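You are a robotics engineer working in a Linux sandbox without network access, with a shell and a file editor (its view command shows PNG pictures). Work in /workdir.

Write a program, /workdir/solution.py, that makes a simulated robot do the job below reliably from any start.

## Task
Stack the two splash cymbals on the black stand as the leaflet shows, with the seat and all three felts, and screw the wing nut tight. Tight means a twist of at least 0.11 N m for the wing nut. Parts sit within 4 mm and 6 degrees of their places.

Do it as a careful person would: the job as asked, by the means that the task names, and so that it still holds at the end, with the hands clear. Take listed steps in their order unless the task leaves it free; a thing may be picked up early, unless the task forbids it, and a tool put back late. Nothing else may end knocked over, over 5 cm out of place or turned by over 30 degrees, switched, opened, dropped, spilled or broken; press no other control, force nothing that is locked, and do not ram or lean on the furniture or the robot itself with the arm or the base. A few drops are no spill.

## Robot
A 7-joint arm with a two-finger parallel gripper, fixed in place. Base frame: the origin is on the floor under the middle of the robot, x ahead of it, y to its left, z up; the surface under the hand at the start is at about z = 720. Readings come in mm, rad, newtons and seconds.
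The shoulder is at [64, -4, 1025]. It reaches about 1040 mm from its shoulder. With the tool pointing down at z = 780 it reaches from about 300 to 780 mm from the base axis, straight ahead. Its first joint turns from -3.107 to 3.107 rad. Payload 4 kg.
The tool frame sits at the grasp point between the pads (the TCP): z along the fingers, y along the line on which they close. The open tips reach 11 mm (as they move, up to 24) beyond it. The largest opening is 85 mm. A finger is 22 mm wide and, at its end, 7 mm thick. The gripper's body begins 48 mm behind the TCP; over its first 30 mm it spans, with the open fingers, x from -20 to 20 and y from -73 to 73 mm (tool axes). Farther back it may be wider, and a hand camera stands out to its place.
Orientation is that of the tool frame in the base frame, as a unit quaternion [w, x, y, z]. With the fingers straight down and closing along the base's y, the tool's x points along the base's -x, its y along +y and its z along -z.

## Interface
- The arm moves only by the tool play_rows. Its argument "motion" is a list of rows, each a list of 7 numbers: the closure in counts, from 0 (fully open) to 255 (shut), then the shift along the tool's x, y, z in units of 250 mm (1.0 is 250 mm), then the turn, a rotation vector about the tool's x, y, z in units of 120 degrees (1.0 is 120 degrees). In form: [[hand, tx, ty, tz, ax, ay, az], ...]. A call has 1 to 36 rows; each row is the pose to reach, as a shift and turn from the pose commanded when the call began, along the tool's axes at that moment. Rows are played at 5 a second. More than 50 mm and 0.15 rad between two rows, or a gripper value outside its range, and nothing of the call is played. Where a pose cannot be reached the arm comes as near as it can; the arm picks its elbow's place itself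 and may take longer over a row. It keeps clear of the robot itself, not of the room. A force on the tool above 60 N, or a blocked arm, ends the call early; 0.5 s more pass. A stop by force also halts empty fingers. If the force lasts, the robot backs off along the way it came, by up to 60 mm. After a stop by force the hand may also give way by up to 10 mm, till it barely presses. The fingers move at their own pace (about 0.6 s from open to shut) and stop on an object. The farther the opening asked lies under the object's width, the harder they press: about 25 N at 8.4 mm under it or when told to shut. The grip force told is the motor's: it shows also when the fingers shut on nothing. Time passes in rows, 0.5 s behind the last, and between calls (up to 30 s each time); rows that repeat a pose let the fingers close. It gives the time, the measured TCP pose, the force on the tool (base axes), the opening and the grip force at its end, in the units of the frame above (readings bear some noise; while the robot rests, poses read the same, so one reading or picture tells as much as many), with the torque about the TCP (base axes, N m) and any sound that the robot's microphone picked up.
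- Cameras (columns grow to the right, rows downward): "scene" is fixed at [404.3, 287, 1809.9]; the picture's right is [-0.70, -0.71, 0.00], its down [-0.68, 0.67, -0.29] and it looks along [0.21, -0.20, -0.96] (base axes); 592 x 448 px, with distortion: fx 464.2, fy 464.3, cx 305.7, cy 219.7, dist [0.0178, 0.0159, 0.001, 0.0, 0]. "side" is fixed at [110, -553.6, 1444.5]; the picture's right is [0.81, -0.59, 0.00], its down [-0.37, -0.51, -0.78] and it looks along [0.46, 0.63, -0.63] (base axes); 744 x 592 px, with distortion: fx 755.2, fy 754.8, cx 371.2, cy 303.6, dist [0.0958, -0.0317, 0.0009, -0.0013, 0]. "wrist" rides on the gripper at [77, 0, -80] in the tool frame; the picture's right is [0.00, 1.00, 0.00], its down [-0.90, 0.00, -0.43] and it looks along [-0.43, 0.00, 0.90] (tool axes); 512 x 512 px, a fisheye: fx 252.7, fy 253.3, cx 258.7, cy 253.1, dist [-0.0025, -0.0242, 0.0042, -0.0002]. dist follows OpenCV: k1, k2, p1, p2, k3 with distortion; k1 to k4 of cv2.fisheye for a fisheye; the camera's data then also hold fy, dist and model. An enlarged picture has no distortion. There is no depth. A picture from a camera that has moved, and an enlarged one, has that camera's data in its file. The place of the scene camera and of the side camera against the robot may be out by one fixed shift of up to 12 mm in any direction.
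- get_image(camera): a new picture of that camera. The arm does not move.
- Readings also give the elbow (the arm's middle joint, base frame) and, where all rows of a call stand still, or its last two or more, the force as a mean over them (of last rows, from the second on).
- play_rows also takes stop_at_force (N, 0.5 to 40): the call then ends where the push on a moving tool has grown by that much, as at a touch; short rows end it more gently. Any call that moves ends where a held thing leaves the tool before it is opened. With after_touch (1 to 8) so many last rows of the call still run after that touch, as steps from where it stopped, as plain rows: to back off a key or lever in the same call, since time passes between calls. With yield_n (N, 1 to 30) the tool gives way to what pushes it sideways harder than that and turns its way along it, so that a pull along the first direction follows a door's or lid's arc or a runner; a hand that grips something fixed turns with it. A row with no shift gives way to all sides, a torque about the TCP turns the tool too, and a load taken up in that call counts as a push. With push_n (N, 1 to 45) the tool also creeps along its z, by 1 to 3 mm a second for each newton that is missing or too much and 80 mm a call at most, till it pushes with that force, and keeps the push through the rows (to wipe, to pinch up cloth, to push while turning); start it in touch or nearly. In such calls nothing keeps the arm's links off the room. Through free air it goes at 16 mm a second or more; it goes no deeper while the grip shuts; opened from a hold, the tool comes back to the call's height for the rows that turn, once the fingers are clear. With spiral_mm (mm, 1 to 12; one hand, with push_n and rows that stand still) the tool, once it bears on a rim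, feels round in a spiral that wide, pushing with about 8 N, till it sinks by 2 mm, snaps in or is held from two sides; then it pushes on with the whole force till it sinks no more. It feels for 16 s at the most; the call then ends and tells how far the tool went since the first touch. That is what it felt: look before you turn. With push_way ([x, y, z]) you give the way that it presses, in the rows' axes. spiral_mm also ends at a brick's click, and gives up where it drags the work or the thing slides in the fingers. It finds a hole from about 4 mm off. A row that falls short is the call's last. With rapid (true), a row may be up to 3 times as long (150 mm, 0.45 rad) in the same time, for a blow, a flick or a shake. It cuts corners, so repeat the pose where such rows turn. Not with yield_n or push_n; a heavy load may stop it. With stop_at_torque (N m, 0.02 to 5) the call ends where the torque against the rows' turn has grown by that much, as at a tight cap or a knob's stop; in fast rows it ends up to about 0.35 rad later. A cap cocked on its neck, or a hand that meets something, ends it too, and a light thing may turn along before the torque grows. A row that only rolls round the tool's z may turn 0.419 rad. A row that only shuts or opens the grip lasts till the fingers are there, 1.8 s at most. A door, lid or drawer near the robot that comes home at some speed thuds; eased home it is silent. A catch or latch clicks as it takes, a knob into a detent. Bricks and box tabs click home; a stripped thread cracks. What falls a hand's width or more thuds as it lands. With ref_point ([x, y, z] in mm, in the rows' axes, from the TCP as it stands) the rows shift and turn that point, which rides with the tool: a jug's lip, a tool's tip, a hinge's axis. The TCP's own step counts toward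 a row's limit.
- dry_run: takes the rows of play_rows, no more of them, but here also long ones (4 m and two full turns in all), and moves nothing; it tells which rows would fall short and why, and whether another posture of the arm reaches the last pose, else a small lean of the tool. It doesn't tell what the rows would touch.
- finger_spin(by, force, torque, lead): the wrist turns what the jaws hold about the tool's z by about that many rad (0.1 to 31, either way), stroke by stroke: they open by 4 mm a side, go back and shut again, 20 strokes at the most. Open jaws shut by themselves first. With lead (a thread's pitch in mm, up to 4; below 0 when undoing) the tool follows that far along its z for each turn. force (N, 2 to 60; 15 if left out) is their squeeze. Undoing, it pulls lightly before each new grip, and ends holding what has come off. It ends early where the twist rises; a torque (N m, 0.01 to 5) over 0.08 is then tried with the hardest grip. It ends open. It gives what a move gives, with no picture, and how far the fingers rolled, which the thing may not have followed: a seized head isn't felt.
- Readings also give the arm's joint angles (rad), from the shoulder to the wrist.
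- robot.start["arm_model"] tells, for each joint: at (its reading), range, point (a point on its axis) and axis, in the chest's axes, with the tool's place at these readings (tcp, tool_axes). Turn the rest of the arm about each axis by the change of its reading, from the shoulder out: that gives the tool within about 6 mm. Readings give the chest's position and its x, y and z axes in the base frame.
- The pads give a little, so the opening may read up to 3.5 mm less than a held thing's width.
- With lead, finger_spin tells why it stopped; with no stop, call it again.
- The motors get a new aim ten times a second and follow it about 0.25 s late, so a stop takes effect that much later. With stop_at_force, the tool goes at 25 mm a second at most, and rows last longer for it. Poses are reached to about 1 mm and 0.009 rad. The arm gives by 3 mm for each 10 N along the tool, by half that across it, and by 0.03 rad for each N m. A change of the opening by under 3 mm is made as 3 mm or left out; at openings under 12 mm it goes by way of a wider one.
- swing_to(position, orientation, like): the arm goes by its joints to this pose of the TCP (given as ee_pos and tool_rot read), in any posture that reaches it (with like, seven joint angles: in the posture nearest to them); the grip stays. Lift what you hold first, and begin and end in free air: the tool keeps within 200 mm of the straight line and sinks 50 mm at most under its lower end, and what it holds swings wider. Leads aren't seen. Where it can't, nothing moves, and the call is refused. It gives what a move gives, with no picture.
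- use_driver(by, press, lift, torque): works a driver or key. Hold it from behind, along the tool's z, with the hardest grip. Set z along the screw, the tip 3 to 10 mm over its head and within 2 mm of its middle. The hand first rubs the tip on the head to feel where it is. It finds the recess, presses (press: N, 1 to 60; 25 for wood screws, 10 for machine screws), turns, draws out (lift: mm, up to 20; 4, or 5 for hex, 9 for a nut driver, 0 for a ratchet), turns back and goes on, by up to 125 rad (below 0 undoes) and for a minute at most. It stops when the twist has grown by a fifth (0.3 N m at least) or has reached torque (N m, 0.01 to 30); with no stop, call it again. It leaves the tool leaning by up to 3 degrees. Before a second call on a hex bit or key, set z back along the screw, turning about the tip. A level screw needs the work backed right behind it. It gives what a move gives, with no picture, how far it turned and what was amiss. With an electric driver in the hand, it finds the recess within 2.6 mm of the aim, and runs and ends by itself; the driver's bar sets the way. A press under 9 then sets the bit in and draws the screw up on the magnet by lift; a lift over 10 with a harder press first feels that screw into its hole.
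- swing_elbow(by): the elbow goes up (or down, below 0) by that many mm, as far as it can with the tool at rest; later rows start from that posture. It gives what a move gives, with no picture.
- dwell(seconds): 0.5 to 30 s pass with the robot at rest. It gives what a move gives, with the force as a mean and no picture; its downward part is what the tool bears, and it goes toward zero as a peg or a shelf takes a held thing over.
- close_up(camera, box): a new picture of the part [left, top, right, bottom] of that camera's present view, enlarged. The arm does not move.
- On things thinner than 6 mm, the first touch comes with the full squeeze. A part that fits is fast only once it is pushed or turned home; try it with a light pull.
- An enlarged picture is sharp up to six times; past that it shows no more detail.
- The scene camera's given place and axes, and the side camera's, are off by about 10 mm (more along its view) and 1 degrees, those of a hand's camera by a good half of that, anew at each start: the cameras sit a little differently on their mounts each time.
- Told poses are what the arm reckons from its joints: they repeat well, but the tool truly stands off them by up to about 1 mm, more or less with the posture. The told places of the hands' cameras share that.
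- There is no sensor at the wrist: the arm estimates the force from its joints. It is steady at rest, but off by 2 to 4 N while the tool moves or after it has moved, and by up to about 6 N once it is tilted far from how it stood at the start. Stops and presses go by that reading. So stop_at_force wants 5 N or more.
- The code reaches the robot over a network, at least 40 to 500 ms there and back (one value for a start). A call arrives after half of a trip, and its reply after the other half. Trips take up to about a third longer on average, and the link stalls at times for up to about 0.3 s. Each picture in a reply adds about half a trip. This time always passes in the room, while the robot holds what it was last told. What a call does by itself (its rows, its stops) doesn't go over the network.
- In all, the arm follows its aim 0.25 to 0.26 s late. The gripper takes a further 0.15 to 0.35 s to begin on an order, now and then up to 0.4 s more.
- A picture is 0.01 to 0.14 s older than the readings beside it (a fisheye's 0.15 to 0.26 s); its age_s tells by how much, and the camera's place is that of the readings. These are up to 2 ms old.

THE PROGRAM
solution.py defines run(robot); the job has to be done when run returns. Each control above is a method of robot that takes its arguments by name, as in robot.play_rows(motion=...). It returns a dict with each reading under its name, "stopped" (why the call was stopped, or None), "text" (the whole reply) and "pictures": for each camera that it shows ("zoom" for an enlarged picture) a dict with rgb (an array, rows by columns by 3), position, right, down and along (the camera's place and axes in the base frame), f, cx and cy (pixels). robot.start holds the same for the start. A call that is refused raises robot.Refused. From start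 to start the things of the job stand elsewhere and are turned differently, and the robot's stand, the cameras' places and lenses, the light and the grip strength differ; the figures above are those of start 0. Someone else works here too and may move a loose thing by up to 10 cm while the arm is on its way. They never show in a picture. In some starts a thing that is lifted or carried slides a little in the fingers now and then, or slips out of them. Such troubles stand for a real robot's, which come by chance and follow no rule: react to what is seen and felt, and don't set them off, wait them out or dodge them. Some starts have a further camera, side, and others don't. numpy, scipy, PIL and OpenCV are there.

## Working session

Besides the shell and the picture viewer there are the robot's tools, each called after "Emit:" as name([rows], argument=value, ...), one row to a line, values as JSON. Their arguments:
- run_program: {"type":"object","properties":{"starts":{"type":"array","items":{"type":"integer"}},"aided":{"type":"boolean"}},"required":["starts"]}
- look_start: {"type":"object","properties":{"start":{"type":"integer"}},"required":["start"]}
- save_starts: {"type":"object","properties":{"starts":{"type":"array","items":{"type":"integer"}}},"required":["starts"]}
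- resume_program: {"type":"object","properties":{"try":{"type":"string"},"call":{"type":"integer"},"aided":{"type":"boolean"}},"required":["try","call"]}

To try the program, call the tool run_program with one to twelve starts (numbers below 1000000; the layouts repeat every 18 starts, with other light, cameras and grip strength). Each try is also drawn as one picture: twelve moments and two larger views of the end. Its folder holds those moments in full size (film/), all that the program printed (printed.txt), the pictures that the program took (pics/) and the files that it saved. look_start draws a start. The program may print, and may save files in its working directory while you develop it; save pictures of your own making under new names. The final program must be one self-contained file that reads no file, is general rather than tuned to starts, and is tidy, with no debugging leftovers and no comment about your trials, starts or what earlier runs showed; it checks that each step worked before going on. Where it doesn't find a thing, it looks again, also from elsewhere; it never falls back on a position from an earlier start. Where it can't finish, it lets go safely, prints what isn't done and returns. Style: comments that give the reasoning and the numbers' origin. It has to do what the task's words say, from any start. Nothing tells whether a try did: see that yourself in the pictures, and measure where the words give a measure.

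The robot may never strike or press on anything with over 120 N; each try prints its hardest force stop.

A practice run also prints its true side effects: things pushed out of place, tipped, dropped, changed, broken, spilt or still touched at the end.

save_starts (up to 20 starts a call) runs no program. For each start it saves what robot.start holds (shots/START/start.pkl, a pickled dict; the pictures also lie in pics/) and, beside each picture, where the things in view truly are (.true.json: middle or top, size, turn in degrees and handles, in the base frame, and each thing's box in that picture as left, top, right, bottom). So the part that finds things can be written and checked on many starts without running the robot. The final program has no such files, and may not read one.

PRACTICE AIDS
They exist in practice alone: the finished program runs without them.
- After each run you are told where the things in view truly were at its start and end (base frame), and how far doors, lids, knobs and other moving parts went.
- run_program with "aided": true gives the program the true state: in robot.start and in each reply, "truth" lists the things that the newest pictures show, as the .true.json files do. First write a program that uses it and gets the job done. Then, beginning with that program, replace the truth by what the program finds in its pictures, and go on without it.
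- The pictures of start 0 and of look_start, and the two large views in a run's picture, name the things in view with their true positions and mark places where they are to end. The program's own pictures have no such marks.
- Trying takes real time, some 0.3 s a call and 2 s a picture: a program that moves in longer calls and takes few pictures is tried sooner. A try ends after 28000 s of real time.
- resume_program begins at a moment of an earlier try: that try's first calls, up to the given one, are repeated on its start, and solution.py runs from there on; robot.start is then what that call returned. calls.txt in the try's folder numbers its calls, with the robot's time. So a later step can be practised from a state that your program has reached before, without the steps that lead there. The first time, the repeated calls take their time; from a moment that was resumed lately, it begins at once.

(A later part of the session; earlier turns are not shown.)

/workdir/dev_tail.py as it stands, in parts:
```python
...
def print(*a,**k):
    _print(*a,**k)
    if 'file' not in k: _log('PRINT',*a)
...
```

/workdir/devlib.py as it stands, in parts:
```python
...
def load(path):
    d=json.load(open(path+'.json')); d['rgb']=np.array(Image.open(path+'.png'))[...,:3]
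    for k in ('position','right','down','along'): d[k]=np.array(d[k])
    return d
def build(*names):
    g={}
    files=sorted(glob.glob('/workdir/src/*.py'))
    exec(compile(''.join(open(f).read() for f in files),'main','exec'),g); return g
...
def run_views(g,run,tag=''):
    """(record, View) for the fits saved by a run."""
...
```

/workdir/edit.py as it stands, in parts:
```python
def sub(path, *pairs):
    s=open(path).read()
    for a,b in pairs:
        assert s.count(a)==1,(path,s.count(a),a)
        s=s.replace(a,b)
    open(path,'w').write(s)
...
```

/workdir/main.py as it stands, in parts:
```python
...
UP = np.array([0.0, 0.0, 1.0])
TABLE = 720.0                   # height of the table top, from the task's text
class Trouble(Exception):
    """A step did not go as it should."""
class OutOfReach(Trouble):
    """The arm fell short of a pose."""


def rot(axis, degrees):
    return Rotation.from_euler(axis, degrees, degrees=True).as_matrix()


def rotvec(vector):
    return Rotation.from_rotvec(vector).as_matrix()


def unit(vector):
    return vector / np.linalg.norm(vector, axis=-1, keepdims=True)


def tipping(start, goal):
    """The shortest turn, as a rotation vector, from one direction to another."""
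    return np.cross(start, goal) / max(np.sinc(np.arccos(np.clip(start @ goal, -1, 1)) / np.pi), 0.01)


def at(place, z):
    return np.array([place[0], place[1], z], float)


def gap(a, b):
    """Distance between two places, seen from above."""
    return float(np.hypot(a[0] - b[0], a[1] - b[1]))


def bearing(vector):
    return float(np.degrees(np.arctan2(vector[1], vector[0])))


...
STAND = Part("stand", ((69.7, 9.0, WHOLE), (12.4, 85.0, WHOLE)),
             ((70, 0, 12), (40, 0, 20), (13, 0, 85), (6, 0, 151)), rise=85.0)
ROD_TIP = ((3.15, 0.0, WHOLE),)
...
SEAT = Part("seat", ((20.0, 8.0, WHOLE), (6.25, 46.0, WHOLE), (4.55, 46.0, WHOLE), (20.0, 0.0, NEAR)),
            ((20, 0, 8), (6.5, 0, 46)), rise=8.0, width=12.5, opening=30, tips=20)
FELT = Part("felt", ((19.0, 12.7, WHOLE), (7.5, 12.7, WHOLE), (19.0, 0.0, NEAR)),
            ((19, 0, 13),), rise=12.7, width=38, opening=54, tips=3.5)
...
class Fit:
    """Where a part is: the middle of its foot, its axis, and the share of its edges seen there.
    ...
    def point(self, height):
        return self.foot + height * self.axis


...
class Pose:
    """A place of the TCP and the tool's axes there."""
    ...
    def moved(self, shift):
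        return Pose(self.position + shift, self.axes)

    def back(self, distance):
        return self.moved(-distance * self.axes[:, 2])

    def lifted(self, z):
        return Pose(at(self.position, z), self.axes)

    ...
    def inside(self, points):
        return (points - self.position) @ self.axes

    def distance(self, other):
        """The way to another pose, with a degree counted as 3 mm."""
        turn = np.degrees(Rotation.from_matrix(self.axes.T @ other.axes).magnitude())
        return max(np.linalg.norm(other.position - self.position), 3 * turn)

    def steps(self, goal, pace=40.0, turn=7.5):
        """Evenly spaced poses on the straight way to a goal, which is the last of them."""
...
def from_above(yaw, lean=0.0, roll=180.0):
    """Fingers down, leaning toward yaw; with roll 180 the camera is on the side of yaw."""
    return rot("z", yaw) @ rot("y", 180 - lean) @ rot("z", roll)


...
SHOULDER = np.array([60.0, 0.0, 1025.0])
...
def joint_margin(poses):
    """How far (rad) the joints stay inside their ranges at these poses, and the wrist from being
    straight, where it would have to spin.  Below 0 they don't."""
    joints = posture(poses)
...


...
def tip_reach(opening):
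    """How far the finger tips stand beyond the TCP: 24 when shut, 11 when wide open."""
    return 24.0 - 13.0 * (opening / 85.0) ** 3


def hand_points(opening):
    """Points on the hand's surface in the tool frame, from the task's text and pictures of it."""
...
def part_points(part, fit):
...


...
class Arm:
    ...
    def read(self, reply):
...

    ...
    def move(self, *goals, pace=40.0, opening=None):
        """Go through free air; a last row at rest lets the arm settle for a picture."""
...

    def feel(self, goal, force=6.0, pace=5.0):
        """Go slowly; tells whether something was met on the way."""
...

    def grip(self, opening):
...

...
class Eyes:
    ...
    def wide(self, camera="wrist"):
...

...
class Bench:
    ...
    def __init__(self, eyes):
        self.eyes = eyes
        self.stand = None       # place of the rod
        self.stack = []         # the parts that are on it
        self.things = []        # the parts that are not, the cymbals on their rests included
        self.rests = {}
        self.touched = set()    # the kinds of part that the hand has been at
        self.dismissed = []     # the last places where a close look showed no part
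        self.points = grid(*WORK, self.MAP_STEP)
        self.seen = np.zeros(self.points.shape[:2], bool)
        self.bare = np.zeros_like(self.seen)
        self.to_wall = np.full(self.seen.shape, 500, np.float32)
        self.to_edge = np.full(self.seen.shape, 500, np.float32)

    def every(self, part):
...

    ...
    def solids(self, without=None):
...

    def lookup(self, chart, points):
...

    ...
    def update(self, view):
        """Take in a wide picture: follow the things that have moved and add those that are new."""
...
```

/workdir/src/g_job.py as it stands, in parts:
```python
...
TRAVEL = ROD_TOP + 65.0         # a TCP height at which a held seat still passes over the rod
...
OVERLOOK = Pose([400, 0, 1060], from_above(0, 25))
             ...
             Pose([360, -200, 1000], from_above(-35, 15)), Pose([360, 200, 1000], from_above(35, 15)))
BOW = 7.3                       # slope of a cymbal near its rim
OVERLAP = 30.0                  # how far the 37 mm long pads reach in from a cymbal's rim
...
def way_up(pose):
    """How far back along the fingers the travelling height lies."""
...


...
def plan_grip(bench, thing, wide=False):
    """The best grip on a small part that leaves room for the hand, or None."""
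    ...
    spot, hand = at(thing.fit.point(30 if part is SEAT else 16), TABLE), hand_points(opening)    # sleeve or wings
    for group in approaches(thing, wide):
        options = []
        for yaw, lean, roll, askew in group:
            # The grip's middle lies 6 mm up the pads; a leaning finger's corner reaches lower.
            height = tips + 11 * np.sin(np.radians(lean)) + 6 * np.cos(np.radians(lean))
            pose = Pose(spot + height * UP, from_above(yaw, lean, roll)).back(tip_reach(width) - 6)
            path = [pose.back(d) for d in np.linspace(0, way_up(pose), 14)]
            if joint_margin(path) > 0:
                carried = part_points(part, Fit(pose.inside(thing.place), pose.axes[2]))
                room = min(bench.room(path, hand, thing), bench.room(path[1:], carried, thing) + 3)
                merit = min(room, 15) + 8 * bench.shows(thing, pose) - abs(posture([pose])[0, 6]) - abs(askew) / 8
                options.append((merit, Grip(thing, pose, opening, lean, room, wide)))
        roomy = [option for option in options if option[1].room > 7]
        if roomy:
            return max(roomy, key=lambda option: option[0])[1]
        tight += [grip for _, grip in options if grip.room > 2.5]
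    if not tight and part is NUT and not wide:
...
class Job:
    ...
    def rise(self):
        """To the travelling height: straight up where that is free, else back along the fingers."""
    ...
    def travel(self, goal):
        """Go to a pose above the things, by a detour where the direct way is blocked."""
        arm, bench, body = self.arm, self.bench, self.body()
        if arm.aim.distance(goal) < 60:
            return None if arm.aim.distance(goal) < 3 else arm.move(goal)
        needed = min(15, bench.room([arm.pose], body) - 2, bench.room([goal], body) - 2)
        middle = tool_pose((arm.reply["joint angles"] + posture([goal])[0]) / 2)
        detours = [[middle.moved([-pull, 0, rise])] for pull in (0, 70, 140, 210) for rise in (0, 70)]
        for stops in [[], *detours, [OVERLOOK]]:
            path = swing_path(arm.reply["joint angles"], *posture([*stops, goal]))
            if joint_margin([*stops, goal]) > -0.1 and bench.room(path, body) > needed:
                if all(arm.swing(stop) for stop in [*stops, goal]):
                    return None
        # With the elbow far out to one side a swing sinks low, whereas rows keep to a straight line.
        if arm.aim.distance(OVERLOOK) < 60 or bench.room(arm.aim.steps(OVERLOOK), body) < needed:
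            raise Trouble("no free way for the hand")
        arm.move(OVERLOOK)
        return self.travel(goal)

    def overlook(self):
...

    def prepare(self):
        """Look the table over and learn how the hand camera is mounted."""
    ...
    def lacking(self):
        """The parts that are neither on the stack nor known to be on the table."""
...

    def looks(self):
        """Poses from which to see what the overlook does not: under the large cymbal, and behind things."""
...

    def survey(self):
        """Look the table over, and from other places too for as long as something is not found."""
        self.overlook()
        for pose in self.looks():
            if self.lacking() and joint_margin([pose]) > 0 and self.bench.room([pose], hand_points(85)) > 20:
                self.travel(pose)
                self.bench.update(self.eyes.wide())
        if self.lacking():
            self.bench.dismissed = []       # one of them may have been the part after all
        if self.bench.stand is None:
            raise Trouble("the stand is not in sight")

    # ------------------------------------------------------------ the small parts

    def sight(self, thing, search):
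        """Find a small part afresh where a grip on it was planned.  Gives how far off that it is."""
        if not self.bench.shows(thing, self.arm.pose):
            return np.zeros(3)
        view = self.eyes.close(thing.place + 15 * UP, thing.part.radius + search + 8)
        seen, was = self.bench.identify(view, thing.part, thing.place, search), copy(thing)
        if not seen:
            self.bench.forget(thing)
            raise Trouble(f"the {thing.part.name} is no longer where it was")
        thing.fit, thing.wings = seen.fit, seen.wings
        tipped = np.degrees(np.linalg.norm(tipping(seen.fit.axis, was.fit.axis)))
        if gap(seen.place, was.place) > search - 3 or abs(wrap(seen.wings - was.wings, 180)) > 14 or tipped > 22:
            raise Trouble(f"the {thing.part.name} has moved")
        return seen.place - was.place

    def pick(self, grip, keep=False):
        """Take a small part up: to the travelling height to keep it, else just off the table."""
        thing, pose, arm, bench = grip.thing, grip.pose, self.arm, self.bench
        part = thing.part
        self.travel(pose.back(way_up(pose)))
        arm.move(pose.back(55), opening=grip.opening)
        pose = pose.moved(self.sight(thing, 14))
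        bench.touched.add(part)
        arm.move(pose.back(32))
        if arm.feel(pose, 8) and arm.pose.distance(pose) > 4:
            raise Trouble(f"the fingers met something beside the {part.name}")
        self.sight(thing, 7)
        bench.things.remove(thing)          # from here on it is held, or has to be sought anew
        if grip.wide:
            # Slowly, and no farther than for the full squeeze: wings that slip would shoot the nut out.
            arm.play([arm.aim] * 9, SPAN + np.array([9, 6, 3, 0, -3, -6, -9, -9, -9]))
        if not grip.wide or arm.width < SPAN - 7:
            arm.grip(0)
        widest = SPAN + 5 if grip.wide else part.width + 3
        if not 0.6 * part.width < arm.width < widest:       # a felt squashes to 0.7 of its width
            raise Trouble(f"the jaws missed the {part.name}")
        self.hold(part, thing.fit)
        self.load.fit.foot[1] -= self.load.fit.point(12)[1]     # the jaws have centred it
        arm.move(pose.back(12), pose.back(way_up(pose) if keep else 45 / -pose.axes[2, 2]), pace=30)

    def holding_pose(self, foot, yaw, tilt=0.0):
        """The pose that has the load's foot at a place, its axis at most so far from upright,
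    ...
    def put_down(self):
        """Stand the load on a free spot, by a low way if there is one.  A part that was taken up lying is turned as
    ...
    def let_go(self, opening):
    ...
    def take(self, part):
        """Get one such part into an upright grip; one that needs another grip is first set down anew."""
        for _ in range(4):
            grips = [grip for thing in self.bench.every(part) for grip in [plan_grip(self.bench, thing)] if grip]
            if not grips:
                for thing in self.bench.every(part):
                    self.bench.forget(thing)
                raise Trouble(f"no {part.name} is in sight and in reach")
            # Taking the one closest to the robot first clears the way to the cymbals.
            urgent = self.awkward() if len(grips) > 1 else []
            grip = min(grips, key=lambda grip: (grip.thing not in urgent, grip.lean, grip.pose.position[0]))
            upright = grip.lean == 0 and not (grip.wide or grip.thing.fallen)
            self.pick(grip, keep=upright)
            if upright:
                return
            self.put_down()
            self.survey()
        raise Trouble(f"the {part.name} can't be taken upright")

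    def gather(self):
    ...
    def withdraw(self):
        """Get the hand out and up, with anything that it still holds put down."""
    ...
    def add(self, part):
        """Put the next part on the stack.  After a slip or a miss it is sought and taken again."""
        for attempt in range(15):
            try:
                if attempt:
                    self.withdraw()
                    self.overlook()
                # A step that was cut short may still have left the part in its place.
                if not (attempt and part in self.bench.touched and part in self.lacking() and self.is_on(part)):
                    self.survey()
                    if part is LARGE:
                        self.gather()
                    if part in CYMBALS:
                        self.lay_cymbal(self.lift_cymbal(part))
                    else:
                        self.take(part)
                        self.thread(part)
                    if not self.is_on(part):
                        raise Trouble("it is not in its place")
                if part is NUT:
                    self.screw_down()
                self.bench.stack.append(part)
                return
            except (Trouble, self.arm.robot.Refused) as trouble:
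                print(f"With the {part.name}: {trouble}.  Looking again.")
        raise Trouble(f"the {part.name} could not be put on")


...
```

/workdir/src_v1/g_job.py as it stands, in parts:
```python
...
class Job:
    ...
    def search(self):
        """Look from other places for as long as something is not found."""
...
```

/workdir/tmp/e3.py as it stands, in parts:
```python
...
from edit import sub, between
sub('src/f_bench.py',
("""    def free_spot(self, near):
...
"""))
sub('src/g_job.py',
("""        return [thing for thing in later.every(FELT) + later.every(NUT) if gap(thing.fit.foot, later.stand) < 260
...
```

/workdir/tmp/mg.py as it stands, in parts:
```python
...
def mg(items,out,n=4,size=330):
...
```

```bash
cd /workdir && python3 - <<'E'
from edit import *
sub('src/a_head.py',('"""The arm fell short of a pose."""','"""The arm can\'t get to a pose."""'))
sub('src/f_bench.py',
('''        self.dismissed = []     # the last places where a close look showed no part
''','''        self.dismissed = []     # the last places where a close look showed no part
        self.failed = []        # the poses of the grips that have failed since the last good one
'''))
sub('src/g_job.py',
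('''            if joint_margin(path) > 0:
                carried =''','''            failures = sum(pose.distance(other) < 75 for other in bench.failed)
            if failures < 2 and joint_margin(path) > 0:
                carried ='''),
('raise Trouble("no free way for the hand")','raise OutOfReach("no free way for the hand")'),
('''        """Look the table over, and from other places too for as long as something is not found."""
        self.overlook()
        for pose in self.looks():
            if self.lacking() and joint_margin([pose]) > 0 and self.bench.room([pose], hand_points(85)) > 20:
                self.travel(pose)
                self.bench.update(self.eyes.wide())
''','''        """Look from other places than the overlook for as long as something is not found."""
        for pose in self.looks():
            if self.lacking() and joint_margin([pose]) > 0 and self.bench.room([pose], hand_points(85)) > 20:
                with suppress(OutOfReach):
                    self.travel(pose)
                    self.bench.update(self.eyes.wide())
'''),
('''            raise Trouble("the stand is not in sight")

''','''            raise Trouble("the stand is not in sight")

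    def slide_stand(self, reach):
        """Take the bare stand by its column and slide it till it is so far from the shoulder."""
        arm, stand, others, options = self.arm, self.bench.stand, copy(self.bench), []
        others.stand, ahead = None, bearing(stand - SHOULDER)
        for side, yaw in product(range(-8, 9, 2), (0, -30, 30, -60, 60)):
            # With the grip 70 mm up and a lean of 30 degrees, the palm stays 10 mm from the rod.
            pose = Pose(stand + 70 * UP, from_above(ahead + yaw, 30)).back(tip_reach(STAND.width) - 12)
            end = pose.moved(at(SHOULDER + reach * rot("z", ahead + side)[:, 0] - stand, 0))
            path = [stop.back(d) for stop in pose.steps(end, 15) for d in np.linspace(0, way_up(pose), 6)]
            base = pose.inside(part_points(STAND, Fit(stand + 2 * UP)))
            room = min(others.room(path, hand_points(STAND.opening)), others.room(pose.steps(end, 15), base))
            if room > 3 and joint_margin(path) > 0:
                options.append((min(room, 20) - pose.distance(end) / 3, pose, end))
        if not options:
            raise OutOfReach("the stand is too far away")
        _, pose, end = max(options, key=lambda option: option[0])
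        self.travel(pose.back(way_up(pose)))
        arm.move(pose.back(90), opening=STAND.opening)
        if arm.feel(pose, 8):
            raise Trouble("the fingers met something at the stand")
        arm.grip(0)
        if abs(arm.width - STAND.width) < 4:
            arm.feel(end, 25)
        arm.grip(STAND.opening)
        arm.move(arm.aim.back(way_up(arm.aim)))
        self.overlook()

'''),
('''        part = thing.part
        self.travel(pose.back(way_up(pose)))
''','''        part = thing.part
        bench.failed.append(pose)           # until it has worked
        self.travel(pose.back(way_up(pose)))
'''),
('''else 45 / -pose.axes[2, 2]), pace=30)
''','''else 45 / -pose.axes[2, 2]), pace=30)
        bench.failed.clear()
'''),
('''            self.put_down()
            self.survey()
''','''            self.put_down()
            self.overlook()
            self.survey()
'''),
('''                    self.withdraw()
                    self.overlook()
''','''                    self.withdraw()
                self.overlook()
                if self.bench.stand is not None and not self.bench.stack and gap(self.bench.stand, SHOULDER) > FARTHEST:
                    self.slide_stand(FARTHEST - 10)
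'''),
('''BOW = 7.3 ''','''FARTHEST = 682.0                # from the shoulder, at which the upright hand still gets a seat over the rod
BOW = 7.3 '''))
sub('src/a_parts.py',('(6, 0, 151)), rise=85.0)','(6, 0, 151)), rise=85.0, width=24.8, opening=60)'))
E
cat > x_stand.py <<'E'

_X={'drops':0,'lean':False}
_ap=approaches
def approaches(thing,wide):
    if _X['lean']:
        for lean in (45,52): yield [(yaw,lean,roll,0) for yaw in range(0,360,10) for roll in (180,0)]
    else: yield from _ap(thing,wide)
_take=Job.take
def _tk(job,part):
    arm=job.arm; seats=job.bench.every(SEAT)
    if part is SEAT and _X['drops']<3 and seats and not seats[0].fallen:
        _X['lean']=True; grip=plan_grip(job.bench,seats[0]); _X['lean']=False
        if grip:
            job.pick(grip); job.rise()
            rng=np.random.default_rng(int(abs(job.bench.stand[0]*10))+_X['drops'])
            for k in range(1500):
                spot=np.array([rng.uniform(380,760),rng.uniform(-280,280),TABLE])
                b=job.bench
                if min(gap(spot,s)-s[2] for s in b.solids())<55 or b.lookup(b.to_wall,spot)[0]<80 or b.lookup(b.to_edge,spot)[0]<70: continue
                held=job.held(); ax=unit(tipping(held.axis,-arm.pose.axes[:,2]))
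                axes=rot('z',rng.uniform(0,360))@rotvec(-ax*np.radians(98))@arm.pose.axes
                p=Pose(spot+23*UP-axes@job.load.fit.point(12),axes)
                path=[p.lifted(z) for z in np.linspace(p.position[2],TRAVEL,8)]
                if axes[2,2]<-0.5 and joint_margin(path)>0.05 and b.room(path,hand_points(40))>10: break
            else: raise Trouble('NO PLACE')
            job.travel(p.lifted(TRAVEL)); arm.move(p); job.let_go(40); arm.move(arm.aim.lifted(TRAVEL)); _X['drops']+=1
            raise Trouble('LAID on purpose')
    return _take(job,part)
Job.take=_tk
def _run(robot):
    job=Job(robot); job.prepare(); job.overlook()
    try: job.slide_stand(min(gap(job.bench.stand,SHOULDER)+90,760))
    except Trouble as t: print('PUSH',t)
    print('STAND at',job.bench.stand)
    job.add(SEAT); job.add(FELT)
    job.withdraw(); job.travel(OVERLOOK)
E
./mk.sh x_stand.py; awk 'length>120' main.py
```

```text
1863 solution.py
```

Emit:
run_program(starts=[49,45,46,83,71], aided=true)

```text
start 49: the program ran to its end; ended at 233 s after 132 calls; force stops 0; side effects: none; picture: runs/030_start49/film.png
truly, at the start (base frame, mm): cymbal stand middle [729.0, 95.0, 795.0], turned -87.0 degrees; cymbal seat middle [720.0, 280.0, 743.0], turned 117.0 degrees; cymbal felt middle [659.0, -264.0, 726.0], turned 65.0 degrees; large splash cymbal middle [588.0, 357.0, 780.0], turned -71.0 degrees; cymbal felt middle [473.0, -99.0, 726.0], turned 109.0 degrees; small splash cymbal middle [538.0, -250.0, 781.0], turned -109.0 degrees; cymbal felt middle [511.0, 43.0, 726.0], turned 149.0 degrees; wing nut middle [610.0, 88.0, 732.0], turned -63.0 degrees; cymbal rest middle [588.0, 357.0, 760.0], turned -71.0 degrees
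truly, at the end (base frame, mm): cymbal stand middle [727.0, 99.0, 796.0], turned -90.0 degrees; cymbal seat middle [727.0, 99.0, 828.0], turned -172.0 degrees; cymbal felt middle [659.0, -264.0, 726.0], turned 65.0 degrees; large splash cymbal middle [588.0, 357.0, 780.0], turned -71.0 degrees; cymbal felt middle [728.0, 99.0, 820.0], turned 126.0 degrees; small splash cymbal middle [538.0, -250.0, 781.0], turned -109.0 degrees; cymbal felt middle [511.0, 43.0, 726.0], turned 149.0 degrees; wing nut middle [610.0, 88.0, 732.0], turned -63.0 degrees; cymbal rest middle [538.0, -250.0, 760.0], turned -109.0 degrees
STAND at [794.4 110.1 720. ]
With the seat: LAID on purpose.  Looking again.

start 45: the program ran to its end; ended at 196 s after 99 calls; force stops 0; side effects: none; picture: runs/030_start45/film.png
truly, at the start (base frame, mm): cymbal stand middle [711.0, 27.0, 795.0], turned -98.0 degrees; cymbal seat middle [455.0, 236.0, 743.0], turned 101.0 degrees; cymbal felt middle [564.0, 67.0, 726.0], turned -95.0 degrees; large splash cymbal middle [517.0, 408.0, 780.0], turned -97.0 degrees; cymbal felt middle [555.0, -39.0, 726.0], turned 130.0 degrees; small splash cymbal middle [548.0, -189.0, 781.0], turned -81.0 degrees; cymbal felt middle [469.0, 30.0, 726.0], turned 131.0 degrees; wing nut middle [378.0, -103.0, 732.0], turned 129.0 degrees; cymbal rest middle [548.0, -189.0, 760.0], turned -81.0 degrees
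truly, at the end (base frame, mm): cymbal stand middle [721.0, 28.0, 796.0], turned -97.0 degrees; cymbal seat middle [721.0, 28.0, 828.0], turned 17.0 degrees; cymbal felt middle [564.0, 67.0, 726.0], turned -95.0 degrees; large splash cymbal middle [517.0, 408.0, 780.0], turned -97.0 degrees; cymbal felt middle [555.0, -39.0, 726.0], turned 130.0 degrees; small splash cymbal middle [548.0, -189.0, 781.0], turned -81.0 degrees; cymbal felt middle [722.0, 28.0, 820.0], turned 148.0 degrees; wing nut middle [378.0, -103.0, 732.0], turned 129.0 degrees; cymbal rest middle [548.0, -189.0, 760.0], turned -81.0 degrees
truly, parts that move: window handle turns from 0 (shut) to 90 (open) degrees: 0 at the start, 0 to 0 on the way, 0 at the end
STAND at [722.7  28.3 720. ]
With the seat: LAID on purpose.  Looking again.

start 46: the program ran to its end; ended at 644 s after 363 calls; force stops 0; side effects: none; picture: runs/030_start46/film.png
truly, at the start (base frame, mm): cymbal stand middle [689.0, -7.0, 795.0], turned 108.0 degrees; cymbal seat middle [718.0, 137.0, 743.0], turned -99.0 degrees; cymbal felt middle [464.0, -188.0, 726.0], turned 125.0 degrees; large splash cymbal middle [582.0, 310.0, 780.0], turned -97.0 degrees; cymbal felt middle [458.0, -53.0, 726.0], turned 167.0 degrees; small splash cymbal middle [751.0, -214.0, 781.0], turned -65.0 degrees; cymbal felt middle [632.0, -147.0, 726.0], turned -70.0 degrees; wing nut middle [511.0, 112.0, 732.0], turned -124.0 degrees; cymbal rest middle [751.0, -214.0, 760.0], turned -65.0 degrees
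truly, at the end (base frame, mm): cymbal stand middle [728.0, 19.0, 796.0], turned 101.0 degrees; cymbal seat middle [728.0, 19.0, 828.0], turned 42.0 degrees; cymbal felt middle [464.0, -188.0, 726.0], turned 125.0 degrees; large splash cymbal middle [582.0, 310.0, 780.0], turned -97.0 degrees; cymbal felt middle [728.0, 19.0, 820.0], turned 173.0 degrees; small splash cymbal middle [751.0, -214.0, 781.0], turned -65.0 degrees; cymbal felt middle [632.0, -147.0, 726.0], turned -70.0 degrees; wing nut middle [511.0, 112.0, 732.0], turned -124.0 degrees
STAND at [774.6   2.8 720. ]
With the seat: the seat is no longer where it was.  Looking again.
With the seat: no free way for the hand.  Looking again.
With the seat: the seat has moved.  Looking again.
With the seat: the seat is no longer where it was.  Looking again.
With the seat: no seat is in sight and in reach.  Looking again.
With the seat: the seat is no longer where it was.  Looking again.
With the seat: no seat is in sight and in reach.  Looking again.
With the seat: LAID on purpose.  Looking again.

start 83: the program ran to its end; ended at 562 s after 361 calls; force stops 0; side effects: none; picture: runs/030_start83/film.png
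truly, at the start (base frame, mm): cymbal stand middle [651.0, -36.0, 795.0], turned -97.0 degrees; cymbal seat middle [480.0, -145.0, 743.0], turned -117.0 degrees; cymbal felt middle [487.0, 35.0, 726.0], turned -144.0 degrees; large splash cymbal middle [620.0, 219.0, 780.0], turned -109.0 degrees; cymbal felt middle [835.0, -122.0, 726.0], turned 157.0 degrees; small splash cymbal middle [638.0, -361.0, 781.0], turned -101.0 degrees; cymbal felt middle [788.0, 81.0, 726.0], turned -139.0 degrees; wing nut middle [670.0, -194.0, 732.0], turned 111.0 degrees; cymbal rest middle [638.0, -361.0, 760.0], turned -101.0 degrees; cymbal rest middle [620.0, 219.0, 760.0], turned -109.0 degrees
truly, at the end (base frame, mm): cymbal stand middle [730.0, -55.0, 796.0], turned -97.0 degrees; cymbal seat middle [470.0, -100.0, 743.0], turned -118.0 degrees; cymbal felt middle [487.0, 35.0, 726.0], turned -144.0 degrees; large splash cymbal middle [620.0, 219.0, 780.0], turned -109.0 degrees; cymbal felt middle [835.0, -122.0, 726.0], turned 157.0 degrees; small splash cymbal middle [638.0, -361.0, 781.0], turned -101.0 degrees; cymbal felt middle [788.0, 81.0, 726.0], turned -139.0 degrees; wing nut middle [670.0, -194.0, 732.0], turned 111.0 degrees; cymbal rest middle [638.0, -361.0, 760.0], turned -101.0 degrees
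STAND at [654.  -34.4 720. ]
With the seat: LAID on purpose.  Looking again.
With the seat: stopped in row 4: the held thing left the tool; the commanded pose is now the measured one.  Looking again.
With the seat: LAID on purpose.  Looking again.
With the seat: the rod is not where it was.  Looking again.
With the seat: LAID on purpose.  Looking again.
With the seat: the rod is not where it was.  Looking again.
With the seat: the rod is not where it was.  Looking again.
With the seat: the rod is not where it was.  Looking again.
With the seat: no seat is in sight and in reach.  Looking again.
With the seat: the rod is not where it was.  Looking again.
With the seat: the rod is not where it was.  Looking again.
With the seat: the seat is no longer where it was.  Looking again.
With the seat: the rod is not where it was.  Looking again.
With the seat: no seat is in sight and in reach.  Looking again.
With the seat: no seat is in sight and in reach.  Looking again.
Traceback (most recent call last):
  File "solution.py", line 1822, in run
    try: _run(_Rob(robot))
         ~~~~^^^^^^^^^^^^^
  File "solution.py", line 1862, in _run
    job.add(SEAT); job.add(FELT)
    ~~~~~~~^^^^^^
  File "solution.py", line 1714, in add
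    raise Trouble(f"the {part.name} could not be put on")
<run_path>.Trouble: the seat could not be put on

start 71: the program ran to its end; ended at 244 s after 149 calls; force stops 0; side effects: none; picture: runs/030_start71/film.png
truly, at the start (base frame, mm): cymbal stand middle [555.0, 65.0, 795.0], turned -102.0 degrees; cymbal seat middle [407.0, 298.0, 743.0], turned 34.0 degrees; cymbal felt middle [728.0, 108.0, 726.0], turned 174.0 degrees; large splash cymbal middle [530.0, 331.0, 780.0], turned -95.0 degrees; cymbal felt middle [430.0, 5.0, 726.0], turned -108.0 degrees; small splash cymbal middle [587.0, -249.0, 781.0], turned -91.0 degrees; cymbal felt middle [430.0, 172.0, 726.0], turned -30.0 degrees; wing nut middle [586.0, -164.0, 732.0], turned 14.0 degrees; cymbal rest middle [587.0, -249.0, 760.0], turned -91.0 degrees
truly, at the end (base frame, mm): cymbal stand middle [630.0, 47.0, 796.0], turned -103.0 degrees; cymbal seat middle [630.0, 46.0, 828.0], turned -152.0 degrees; cymbal felt middle [630.0, 46.0, 820.0], turned -81.0 degrees; large splash cymbal middle [530.0, 331.0, 780.0], turned -95.0 degrees; cymbal felt middle [430.0, 5.0, 726.0], turned -108.0 degrees; small splash cymbal middle [587.0, -249.0, 781.0], turned -91.0 degrees; cymbal felt middle [430.0, 172.0, 726.0], turned -30.0 degrees; wing nut middle [586.0, -164.0, 732.0], turned 14.0 degrees; cymbal rest middle [587.0, -249.0, 760.0], turned -91.0 degrees
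STAND at [631.5  46.1 720. ]
With the seat: no free way for the hand.  Looking again.
With the seat: no free way for the hand.  Looking again.
With the seat: LAID on purpose.  Looking again.
```

```bash
cd /workdir && grep -E "TRUE cymbal stand|look_at_stand<find_stand|FIND.*find_rod|PRINT|BENCH" runs/030_start83/log.txt | sed -E 's/ +/ /g; s/\[\(.*//; s/<update//' | cut -c1-130 | head -60
```

```text
 8.5 TRUE cymbal stand [651.0, -36.0, 795.0] tilt 0 yaw -97.0 [720.0, 871.0]
 8.5 #3 close_up wrist [85, 24, 158, 98] close<look_at_stand<find_stand
 8.5 FIND f001 look_at_stand<find_stand stand [927.7 358.1 720. ] d [-4.3 0.1 0. ] tilt 0.0 sup 0.35
 8.5 #4 close_up wrist [233, 97, 323, 175] close<look_at_stand<find_stand
 8.5 FIND f002 look_at_stand<find_stand stand [650.9 -36.4 720. ] d [-5.1 1.6 0. ] tilt 0.0 sup 0.24
 8.5 BENCH None 
 27.1 #11 close_up wrist [86, 61, 211, 198] close<look_at_stand<find_stand
 27.1 FIND f006 look_at_stand<find_stand stand [654. -34.4 720. ] d [-2. 0.6 0. ] tilt 0.0 sup 0.73
 27.1 BENCH [654. -34.4 720. ] 
 37.1 #22 close_up wrist [232, 92, 325, 171] close<look_at_stand<find_stand
 37.1 FIND f016 look_at_stand<find_stand stand [653.1 -34.9 720. ] d [-0.9 -0.5 0. ] tilt 0.0 sup 0.76
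 37.1 BENCH [654. -34.4 720. ] 
 50.9 TRUE cymbal stand [651.0, -36.0, 796.0] tilt 0 yaw -97.0 [720.0, 871.0]
 55.3 TRUE cymbal stand [722.0, -51.0, 796.0] tilt 0 yaw -97.0 [720.0, 872.0]
 56.3 TRUE cymbal stand [730.0, -55.0, 796.0] tilt 0 yaw -97.0 [720.0, 872.0]
 66.9 #36 close_up wrist [231, 91, 324, 171] close<look_at_stand<find_stand
 66.9 FIND f018 look_at_stand<find_stand stand [652.2 -34.7 720. ] d [-1.8 -0.3 0. ] tilt 0.0 sup 0.15
 66.9 #37 close_up wrist [240, 65, 328, 138] close<look_at_stand<find_stand
 66.9 FIND f019 look_at_stand<find_stand stand [730.4 -53.3 720. ] d [ 8.4 -3.3 0. ] tilt 0.0 sup 0.31
 66.9 BENCH [654. -34.4 720. ] 
 66.9 PRINT STAND at [654. -34.4 720. ]
 66.9 #39 close_up wrist [231, 91, 324, 171] close<look_at_stand<find_stand
 66.9 FIND f020 look_at_stand<find_stand stand [660. -41.1 720. ] d [ 6. -6.6 0. ] tilt 0.0 sup 0.15
 66.9 #40 close_up wrist [240, 65, 328, 138] close<look_at_stand<find_stand
 66.9 FIND f021 look_at_stand<find_stand stand [728.8 -54.2 720. ] d [ 6.8 -4.2 0. ] tilt 0.0 sup 0.28
 66.9 BENCH [654. -34.4 720. ] 
 96.3 PRINT With the seat: LAID on purpose. Looking again.
 106.0 #57 close_up wrist [232, 91, 324, 171] close<look_at_stand<find_stand
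 106.0 FIND f024 look_at_stand<find_stand stand [651.9 -37. 720. ] d [-2.2 -2.6 0. ] tilt 0.0 sup 0.15
 106.0 #58 close_up wrist [241, 65, 329, 138] close<look_at_stand<find_stand
 106.0 FIND f025 look_at_stand<find_stand stand [718.3 -52.3 720. ] d [-3.7 -2.3 0. ] tilt 0.0 sup 0.24
 106.0 BENCH [654. -34.4 720. ] 
 124.1 PRINT With the seat: stopped in row 4: the held thing left the tool; the commanded pose is now the measured one. Looking ag
 132.6 #74 close_up wrist [231, 92, 324, 171] close<look_at_stand<find_stand
 132.6 FIND f034 look_at_stand<find_stand stand [654.1 -28.2 720. ] d [0.1 6.2 0. ] tilt 0.0 sup 0.16
 132.6 #75 close_up wrist [240, 66, 328, 139] close<look_at_stand<find_stand
 132.6 FIND f035 look_at_stand<find_stand stand [730.7 -53.3 720. ] d [ 8.7 -3.3 0. ] tilt 0.0 sup 0.38
 132.6 BENCH [654. -34.4 720. ] 
 163.3 PRINT With the seat: LAID on purpose. Looking again.
 173.0 #94 close_up wrist [231, 91, 324, 171] close<look_at_stand<find_stand
 173.0 FIND f043 look_at_stand<find_stand stand [660.2 -40.4 720. ] d [ 6.2 -5.9 0. ] tilt 0.0 sup 0.15
 173.0 #95 close_up wrist [240, 65, 328, 138] close<look_at_stand<find_stand
 173.0 FIND f044 look_at_stand<find_stand stand [730.1 -53.4 720. ] d [ 8.1 -3.4 0. ] tilt 0.0 sup 0.32
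 173.0 BENCH [654. -34.4 720. ] 
 208.1 #113 close_up wrist [231, 91, 323, 170] close<look_at_stand<find_stand
 208.1 FIND f053 look_at_stand<find_stand stand [652.2 -34.8 720. ] d [-1.8 -0.4 0. ] tilt 0.0 sup 0.15
 208.1 #114 close_up wrist [240, 64, 328, 137] close<look_at_stand<find_stand
 208.1 FIND f054 look_at_stand<find_stand stand [729.7 -53.5 720. ] d [ 7.7 -3.5 0. ] tilt 0.0 sup 0.29
 208.1 BENCH [654. -34.4 720. ] 
 225.0 FIND f059 find_rod<line_up<thread stand [643.5 -30.7 720. ] d [-10.5 3.7 0. ] tilt 0.0 sup 0.15
 225.0 FIND f060 find_rod<line_up<thread stand [641.8 -29.3 720. ] d [-1.8 1.4 0. ] tilt 0.0 sup 0.09
 225.0 FIND f061 find_rod<line_up<thread tip [642.9 -29.8 871. ] d [ 1.1 -0.5 0. ] tilt 0.0 sup 0.27
 225.0 PRINT With the seat: the rod is not where it was. Looking again.
 238.1 #134 close_up wrist [231, 91, 323, 171] close<look_at_stand<find_stand
 238.1 FIND f062 look_at_stand<find_stand stand [651.7 -35.8 720. ] d [-2.3 -1.4 0. ] tilt 0.0 sup 0.15
 238.1 #135 close_up wrist [240, 65, 328, 138] close<look_at_stand<find_stand
 238.1 FIND f063 look_at_stand<find_stand stand [729. -54. 720.] d [ 7. -4. 0.] tilt 0.0 sup 0.25
 238.1 BENCH [654. -34.4 720. ] 
 268.5 PRINT With the seat: LAID on purpose. Looking again.
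 278.3 #154 close_up wrist [231, 91, 324, 171] close<look_at_stand<find_stand
```

```bash
cd /workdir && python3 - <<'E'
import sys,glob; sys.path.insert(0,'tmp')
from mg import mg
mg([(glob.glob(f'runs/030_start83/f{n:03d}_*')[0],str(n)) for n in (2,16,19)],'tmp/m.png',3,440)
E
```

```text
(no output)
```

View /workdir/tmp/m.png

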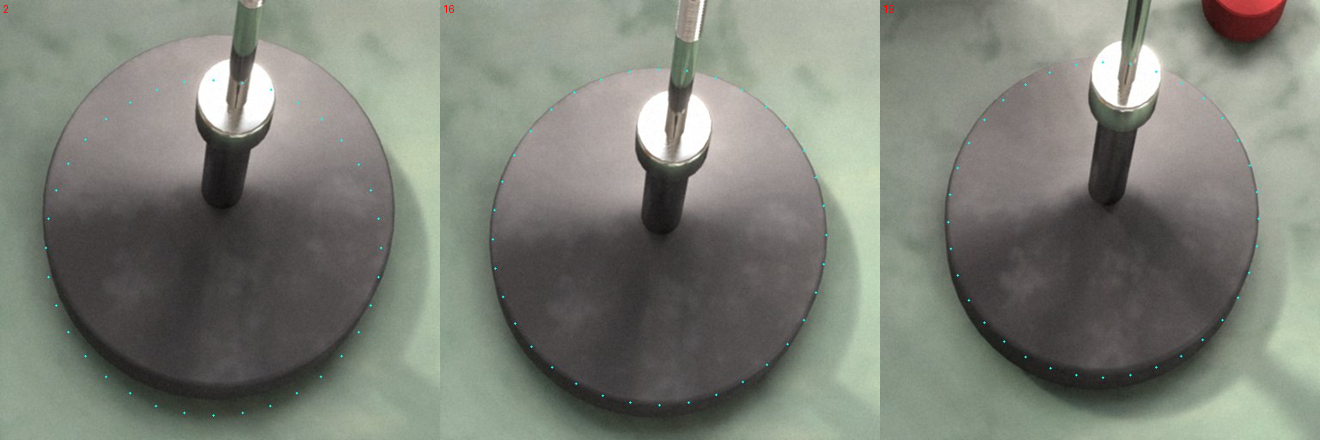

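```bash
cd /workdir && cat > tmp/st.py <<'E'
import sys,re; sys.path.insert(0,'/workdir')
from devlib import *
from multiprocessing import Pool
g=build(); W,N=g['WHOLE'],g['NEAR']
V={'A':(((69.7,9,W),),6),'B':(((69.7,9,W),(70,0,N)),12),'C':(((69.7,9,W),(70,0,N),(12.4,85,W)),12),'D':(((69.7,9,W),(70,0,N)),6)}
def one(run):
    out=[]
    try: recs=list(run_views(g,run,'look_at_stand_stand'))
    except Exception as e: return out
    L=open(f'/workdir/runs/{run}/log.txt').read()
    S=np.array(re.findall(r'^ *([\d.]+) +TRUE cymbal stand \[([-\d.]+), ([-\d.]+),',L,re.M),float)
    for d,v in recs[:9]:
        m=re.search(r'^ *([\d.]+) +FIND f%03d (\S+)'%d['n'],L,re.M); t=float(m[1])
        T=S[S[:,0]<=t][-1,1:] if (S[:,0]<=t).any() else S[0,1:]
        G=g['Fit'](*d['guess']); r=[run,d['n'],'lay' in m[2],float(np.hypot(*(G.foot[:2]-T)))]
        for k,(rings,s) in V.items():
            F=g['find'](v,rings,G,s); r+=[F.support,float(np.hypot(*(F.foot[:2]-T)))]
        out.append(r)
    return out
runs=[r.split('/')[-1] for r in sorted(glob.glob('/workdir/runs/02[479]*')+glob.glob('/workdir/runs/030*'))]
with Pool(4) as p: R=sum(p.map(one,runs),[])
pickle.dump(R,open('/workdir/tmp/st.pkl','wb'))
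A=np.array([r[2:] for r in R],float)
for name,sel in (('true',(A[:,1]<16)&(A[:,0]==0)),('lay',(A[:,1]<16)&(A[:,0]==1)),('false',A[:,1]>=25)):
    print(name,sel.sum(),'guess err',np.percentile(A[sel,1],[50,90,100]))
    for i,k in enumerate(V):
        print('  ',k,'sup',np.percentile(A[sel,2+2*i],[0,2,5,10,50,90,100]),'err',np.percentile(A[sel,3+2*i],[50,90,98,100]) if name!='false' else '')
E
nproc; time python3 tmp/st.py
```

```text
2
true 160 guess err [ 2.83  8.28 15.26]
   A sup [0.17 0.29 0.49 0.63 0.74 0.85 0.92] err [ 2.56  7.2  10.06 14.29]
   B sup [0.24 0.4  0.47 0.51 0.6  0.73 0.82] err [ 2.74  7.11 10.22 14.52]
   C sup [0.2  0.25 0.33 0.4  0.54 0.63 0.76] err [ 2.08  7.15 13.55 16.19]
   D sup [0.16 0.3  0.38 0.5  0.6  0.73 0.82] err [ 2.62  7.15 10.22 14.52]
lay 11 guess err [1.45 2.49 3.36]
   A sup [0.51 0.53 0.56 0.61 0.69 0.76 0.76] err [5.51 7.31 7.45 7.48]
   B sup [0.44 0.45 0.46 0.49 0.54 0.64 0.65] err [5.59 7.31 7.52 7.57]
   C sup [0.38 0.38 0.39 0.41 0.49 0.64 0.65] err [5.59 7.31 7.59 7.66]
   D sup [0.44 0.45 0.46 0.49 0.54 0.64 0.65] err [5.59 7.31 7.52 7.57]
false 15 guess err [ 78.73 481.09 483.94]
   A sup [0.06 0.07 0.08 0.08 0.15 0.32 0.35] err 
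   B sup [0.05 0.05 0.06 0.06 0.14 0.26 0.28] err 
   C sup [0.08 0.08 0.08 0.09 0.15 0.24 0.39] err 
   D sup [0.05 0.06 0.06 0.06 0.13 0.25 0.27] err 
real	0m22.213s
user	0m34.819s
sys	0m1.818s
```

```bash
cd /workdir && python3 - <<'E'
import pickle
R=pickle.load(open('tmp/st.pkl','rb'))
for r in R:
    if r[3]<16 and (r[6]<0.47 or r[4]<0.47): print(r[0],r[1],r[2],' '.join('%.2f'%x for x in r[3:8]))
E
sed -i "s/^V=.*/V={'A':(((69.7,9,W),),12),'B':(((69.7,9,W),(69.7,0,N)),12),'C':(((69.7,9,W),(70.4,0,N)),12),'D':(((69.7,9,W),(69.7,1,N)),12),'E':(((69.7,9,W),(69,0,N)),12)}/" tmp/st.py; python3 tmp/st.py
```

```text
027_start90 5 False 8.06 0.34 3.14 0.52 5.45
027_start96 28 False 1.73 0.50 3.33 0.39 3.29
027_start98 53 True 1.15 0.51 5.51 0.44 5.54
027_start99 11 False 5.10 0.59 3.19 0.47 3.20
027_start99 32 False 2.59 0.59 2.39 0.45 2.54
029_start83 2 False 5.39 0.24 9.26 0.24 2.94
029_start83 3 False 13.60 0.17 10.11 0.24 2.47
030_start49 5 False 10.77 0.35 1.85 0.46 5.82
030_start49 20 False 10.77 0.37 6.60 0.52 3.35
030_start83 2 False 5.39 0.24 0.39 0.24 0.41
030_start83 19 False 9.43 0.31 1.78 0.46 3.60
030_start83 21 False 9.43 0.28 1.42 0.54 3.47
true 160 guess err [ 2.83  8.28 15.26]
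   A sup [0.22 0.51 0.62 0.64 0.75 0.85 0.92] err [ 2.74  7.15  9.78 14.29]
   B sup [0.25 0.31 0.48 0.51 0.6  0.71 0.83] err [ 2.88  7.14 10.2  14.61]
   C sup [0.23 0.42 0.49 0.51 0.62 0.73 0.9 ] err [ 2.63  7.14 10.   14.38]
   D sup [0.23 0.38 0.47 0.5  0.6  0.68 0.86] err [ 2.9   7.14 10.2  14.74]
   E sup [0.26 0.32 0.49 0.52 0.61 0.69 0.88] err [ 2.97  7.17 10.24 14.8 ]
lay 11 guess err [1.45 2.49 3.36]
   A sup [0.51 0.53 0.56 0.61 0.69 0.76 0.76] err [5.51 7.31 7.45 7.48]
   B sup [0.41 0.43 0.45 0.48 0.54 0.64 0.65] err [5.6  7.32 7.49 7.54]
   C sup [0.44 0.45 0.47 0.49 0.56 0.65 0.66] err [5.57 7.25 7.46 7.51]
   D sup [0.42 0.44 0.46 0.49 0.54 0.65 0.65] err [5.69 7.34 7.46 7.49]
   E sup [0.45 0.46 0.47 0.49 0.53 0.62 0.68] err [5.73 7.38 7.52 7.55]
false 15 guess err [ 78.73 481.09 483.94]
   A sup [0.06 0.07 0.08 0.08 0.15 0.35 0.35] err 
   B sup [0.05 0.05 0.06 0.07 0.14 0.26 0.28] err 
   C sup [0.05 0.05 0.06 0.07 0.14 0.25 0.29] err 
   D sup [0.05 0.05 0.06 0.07 0.14 0.29 0.31] err 
   E sup [0.05 0.05 0.06 0.07 0.14 0.27 0.31] err 
```

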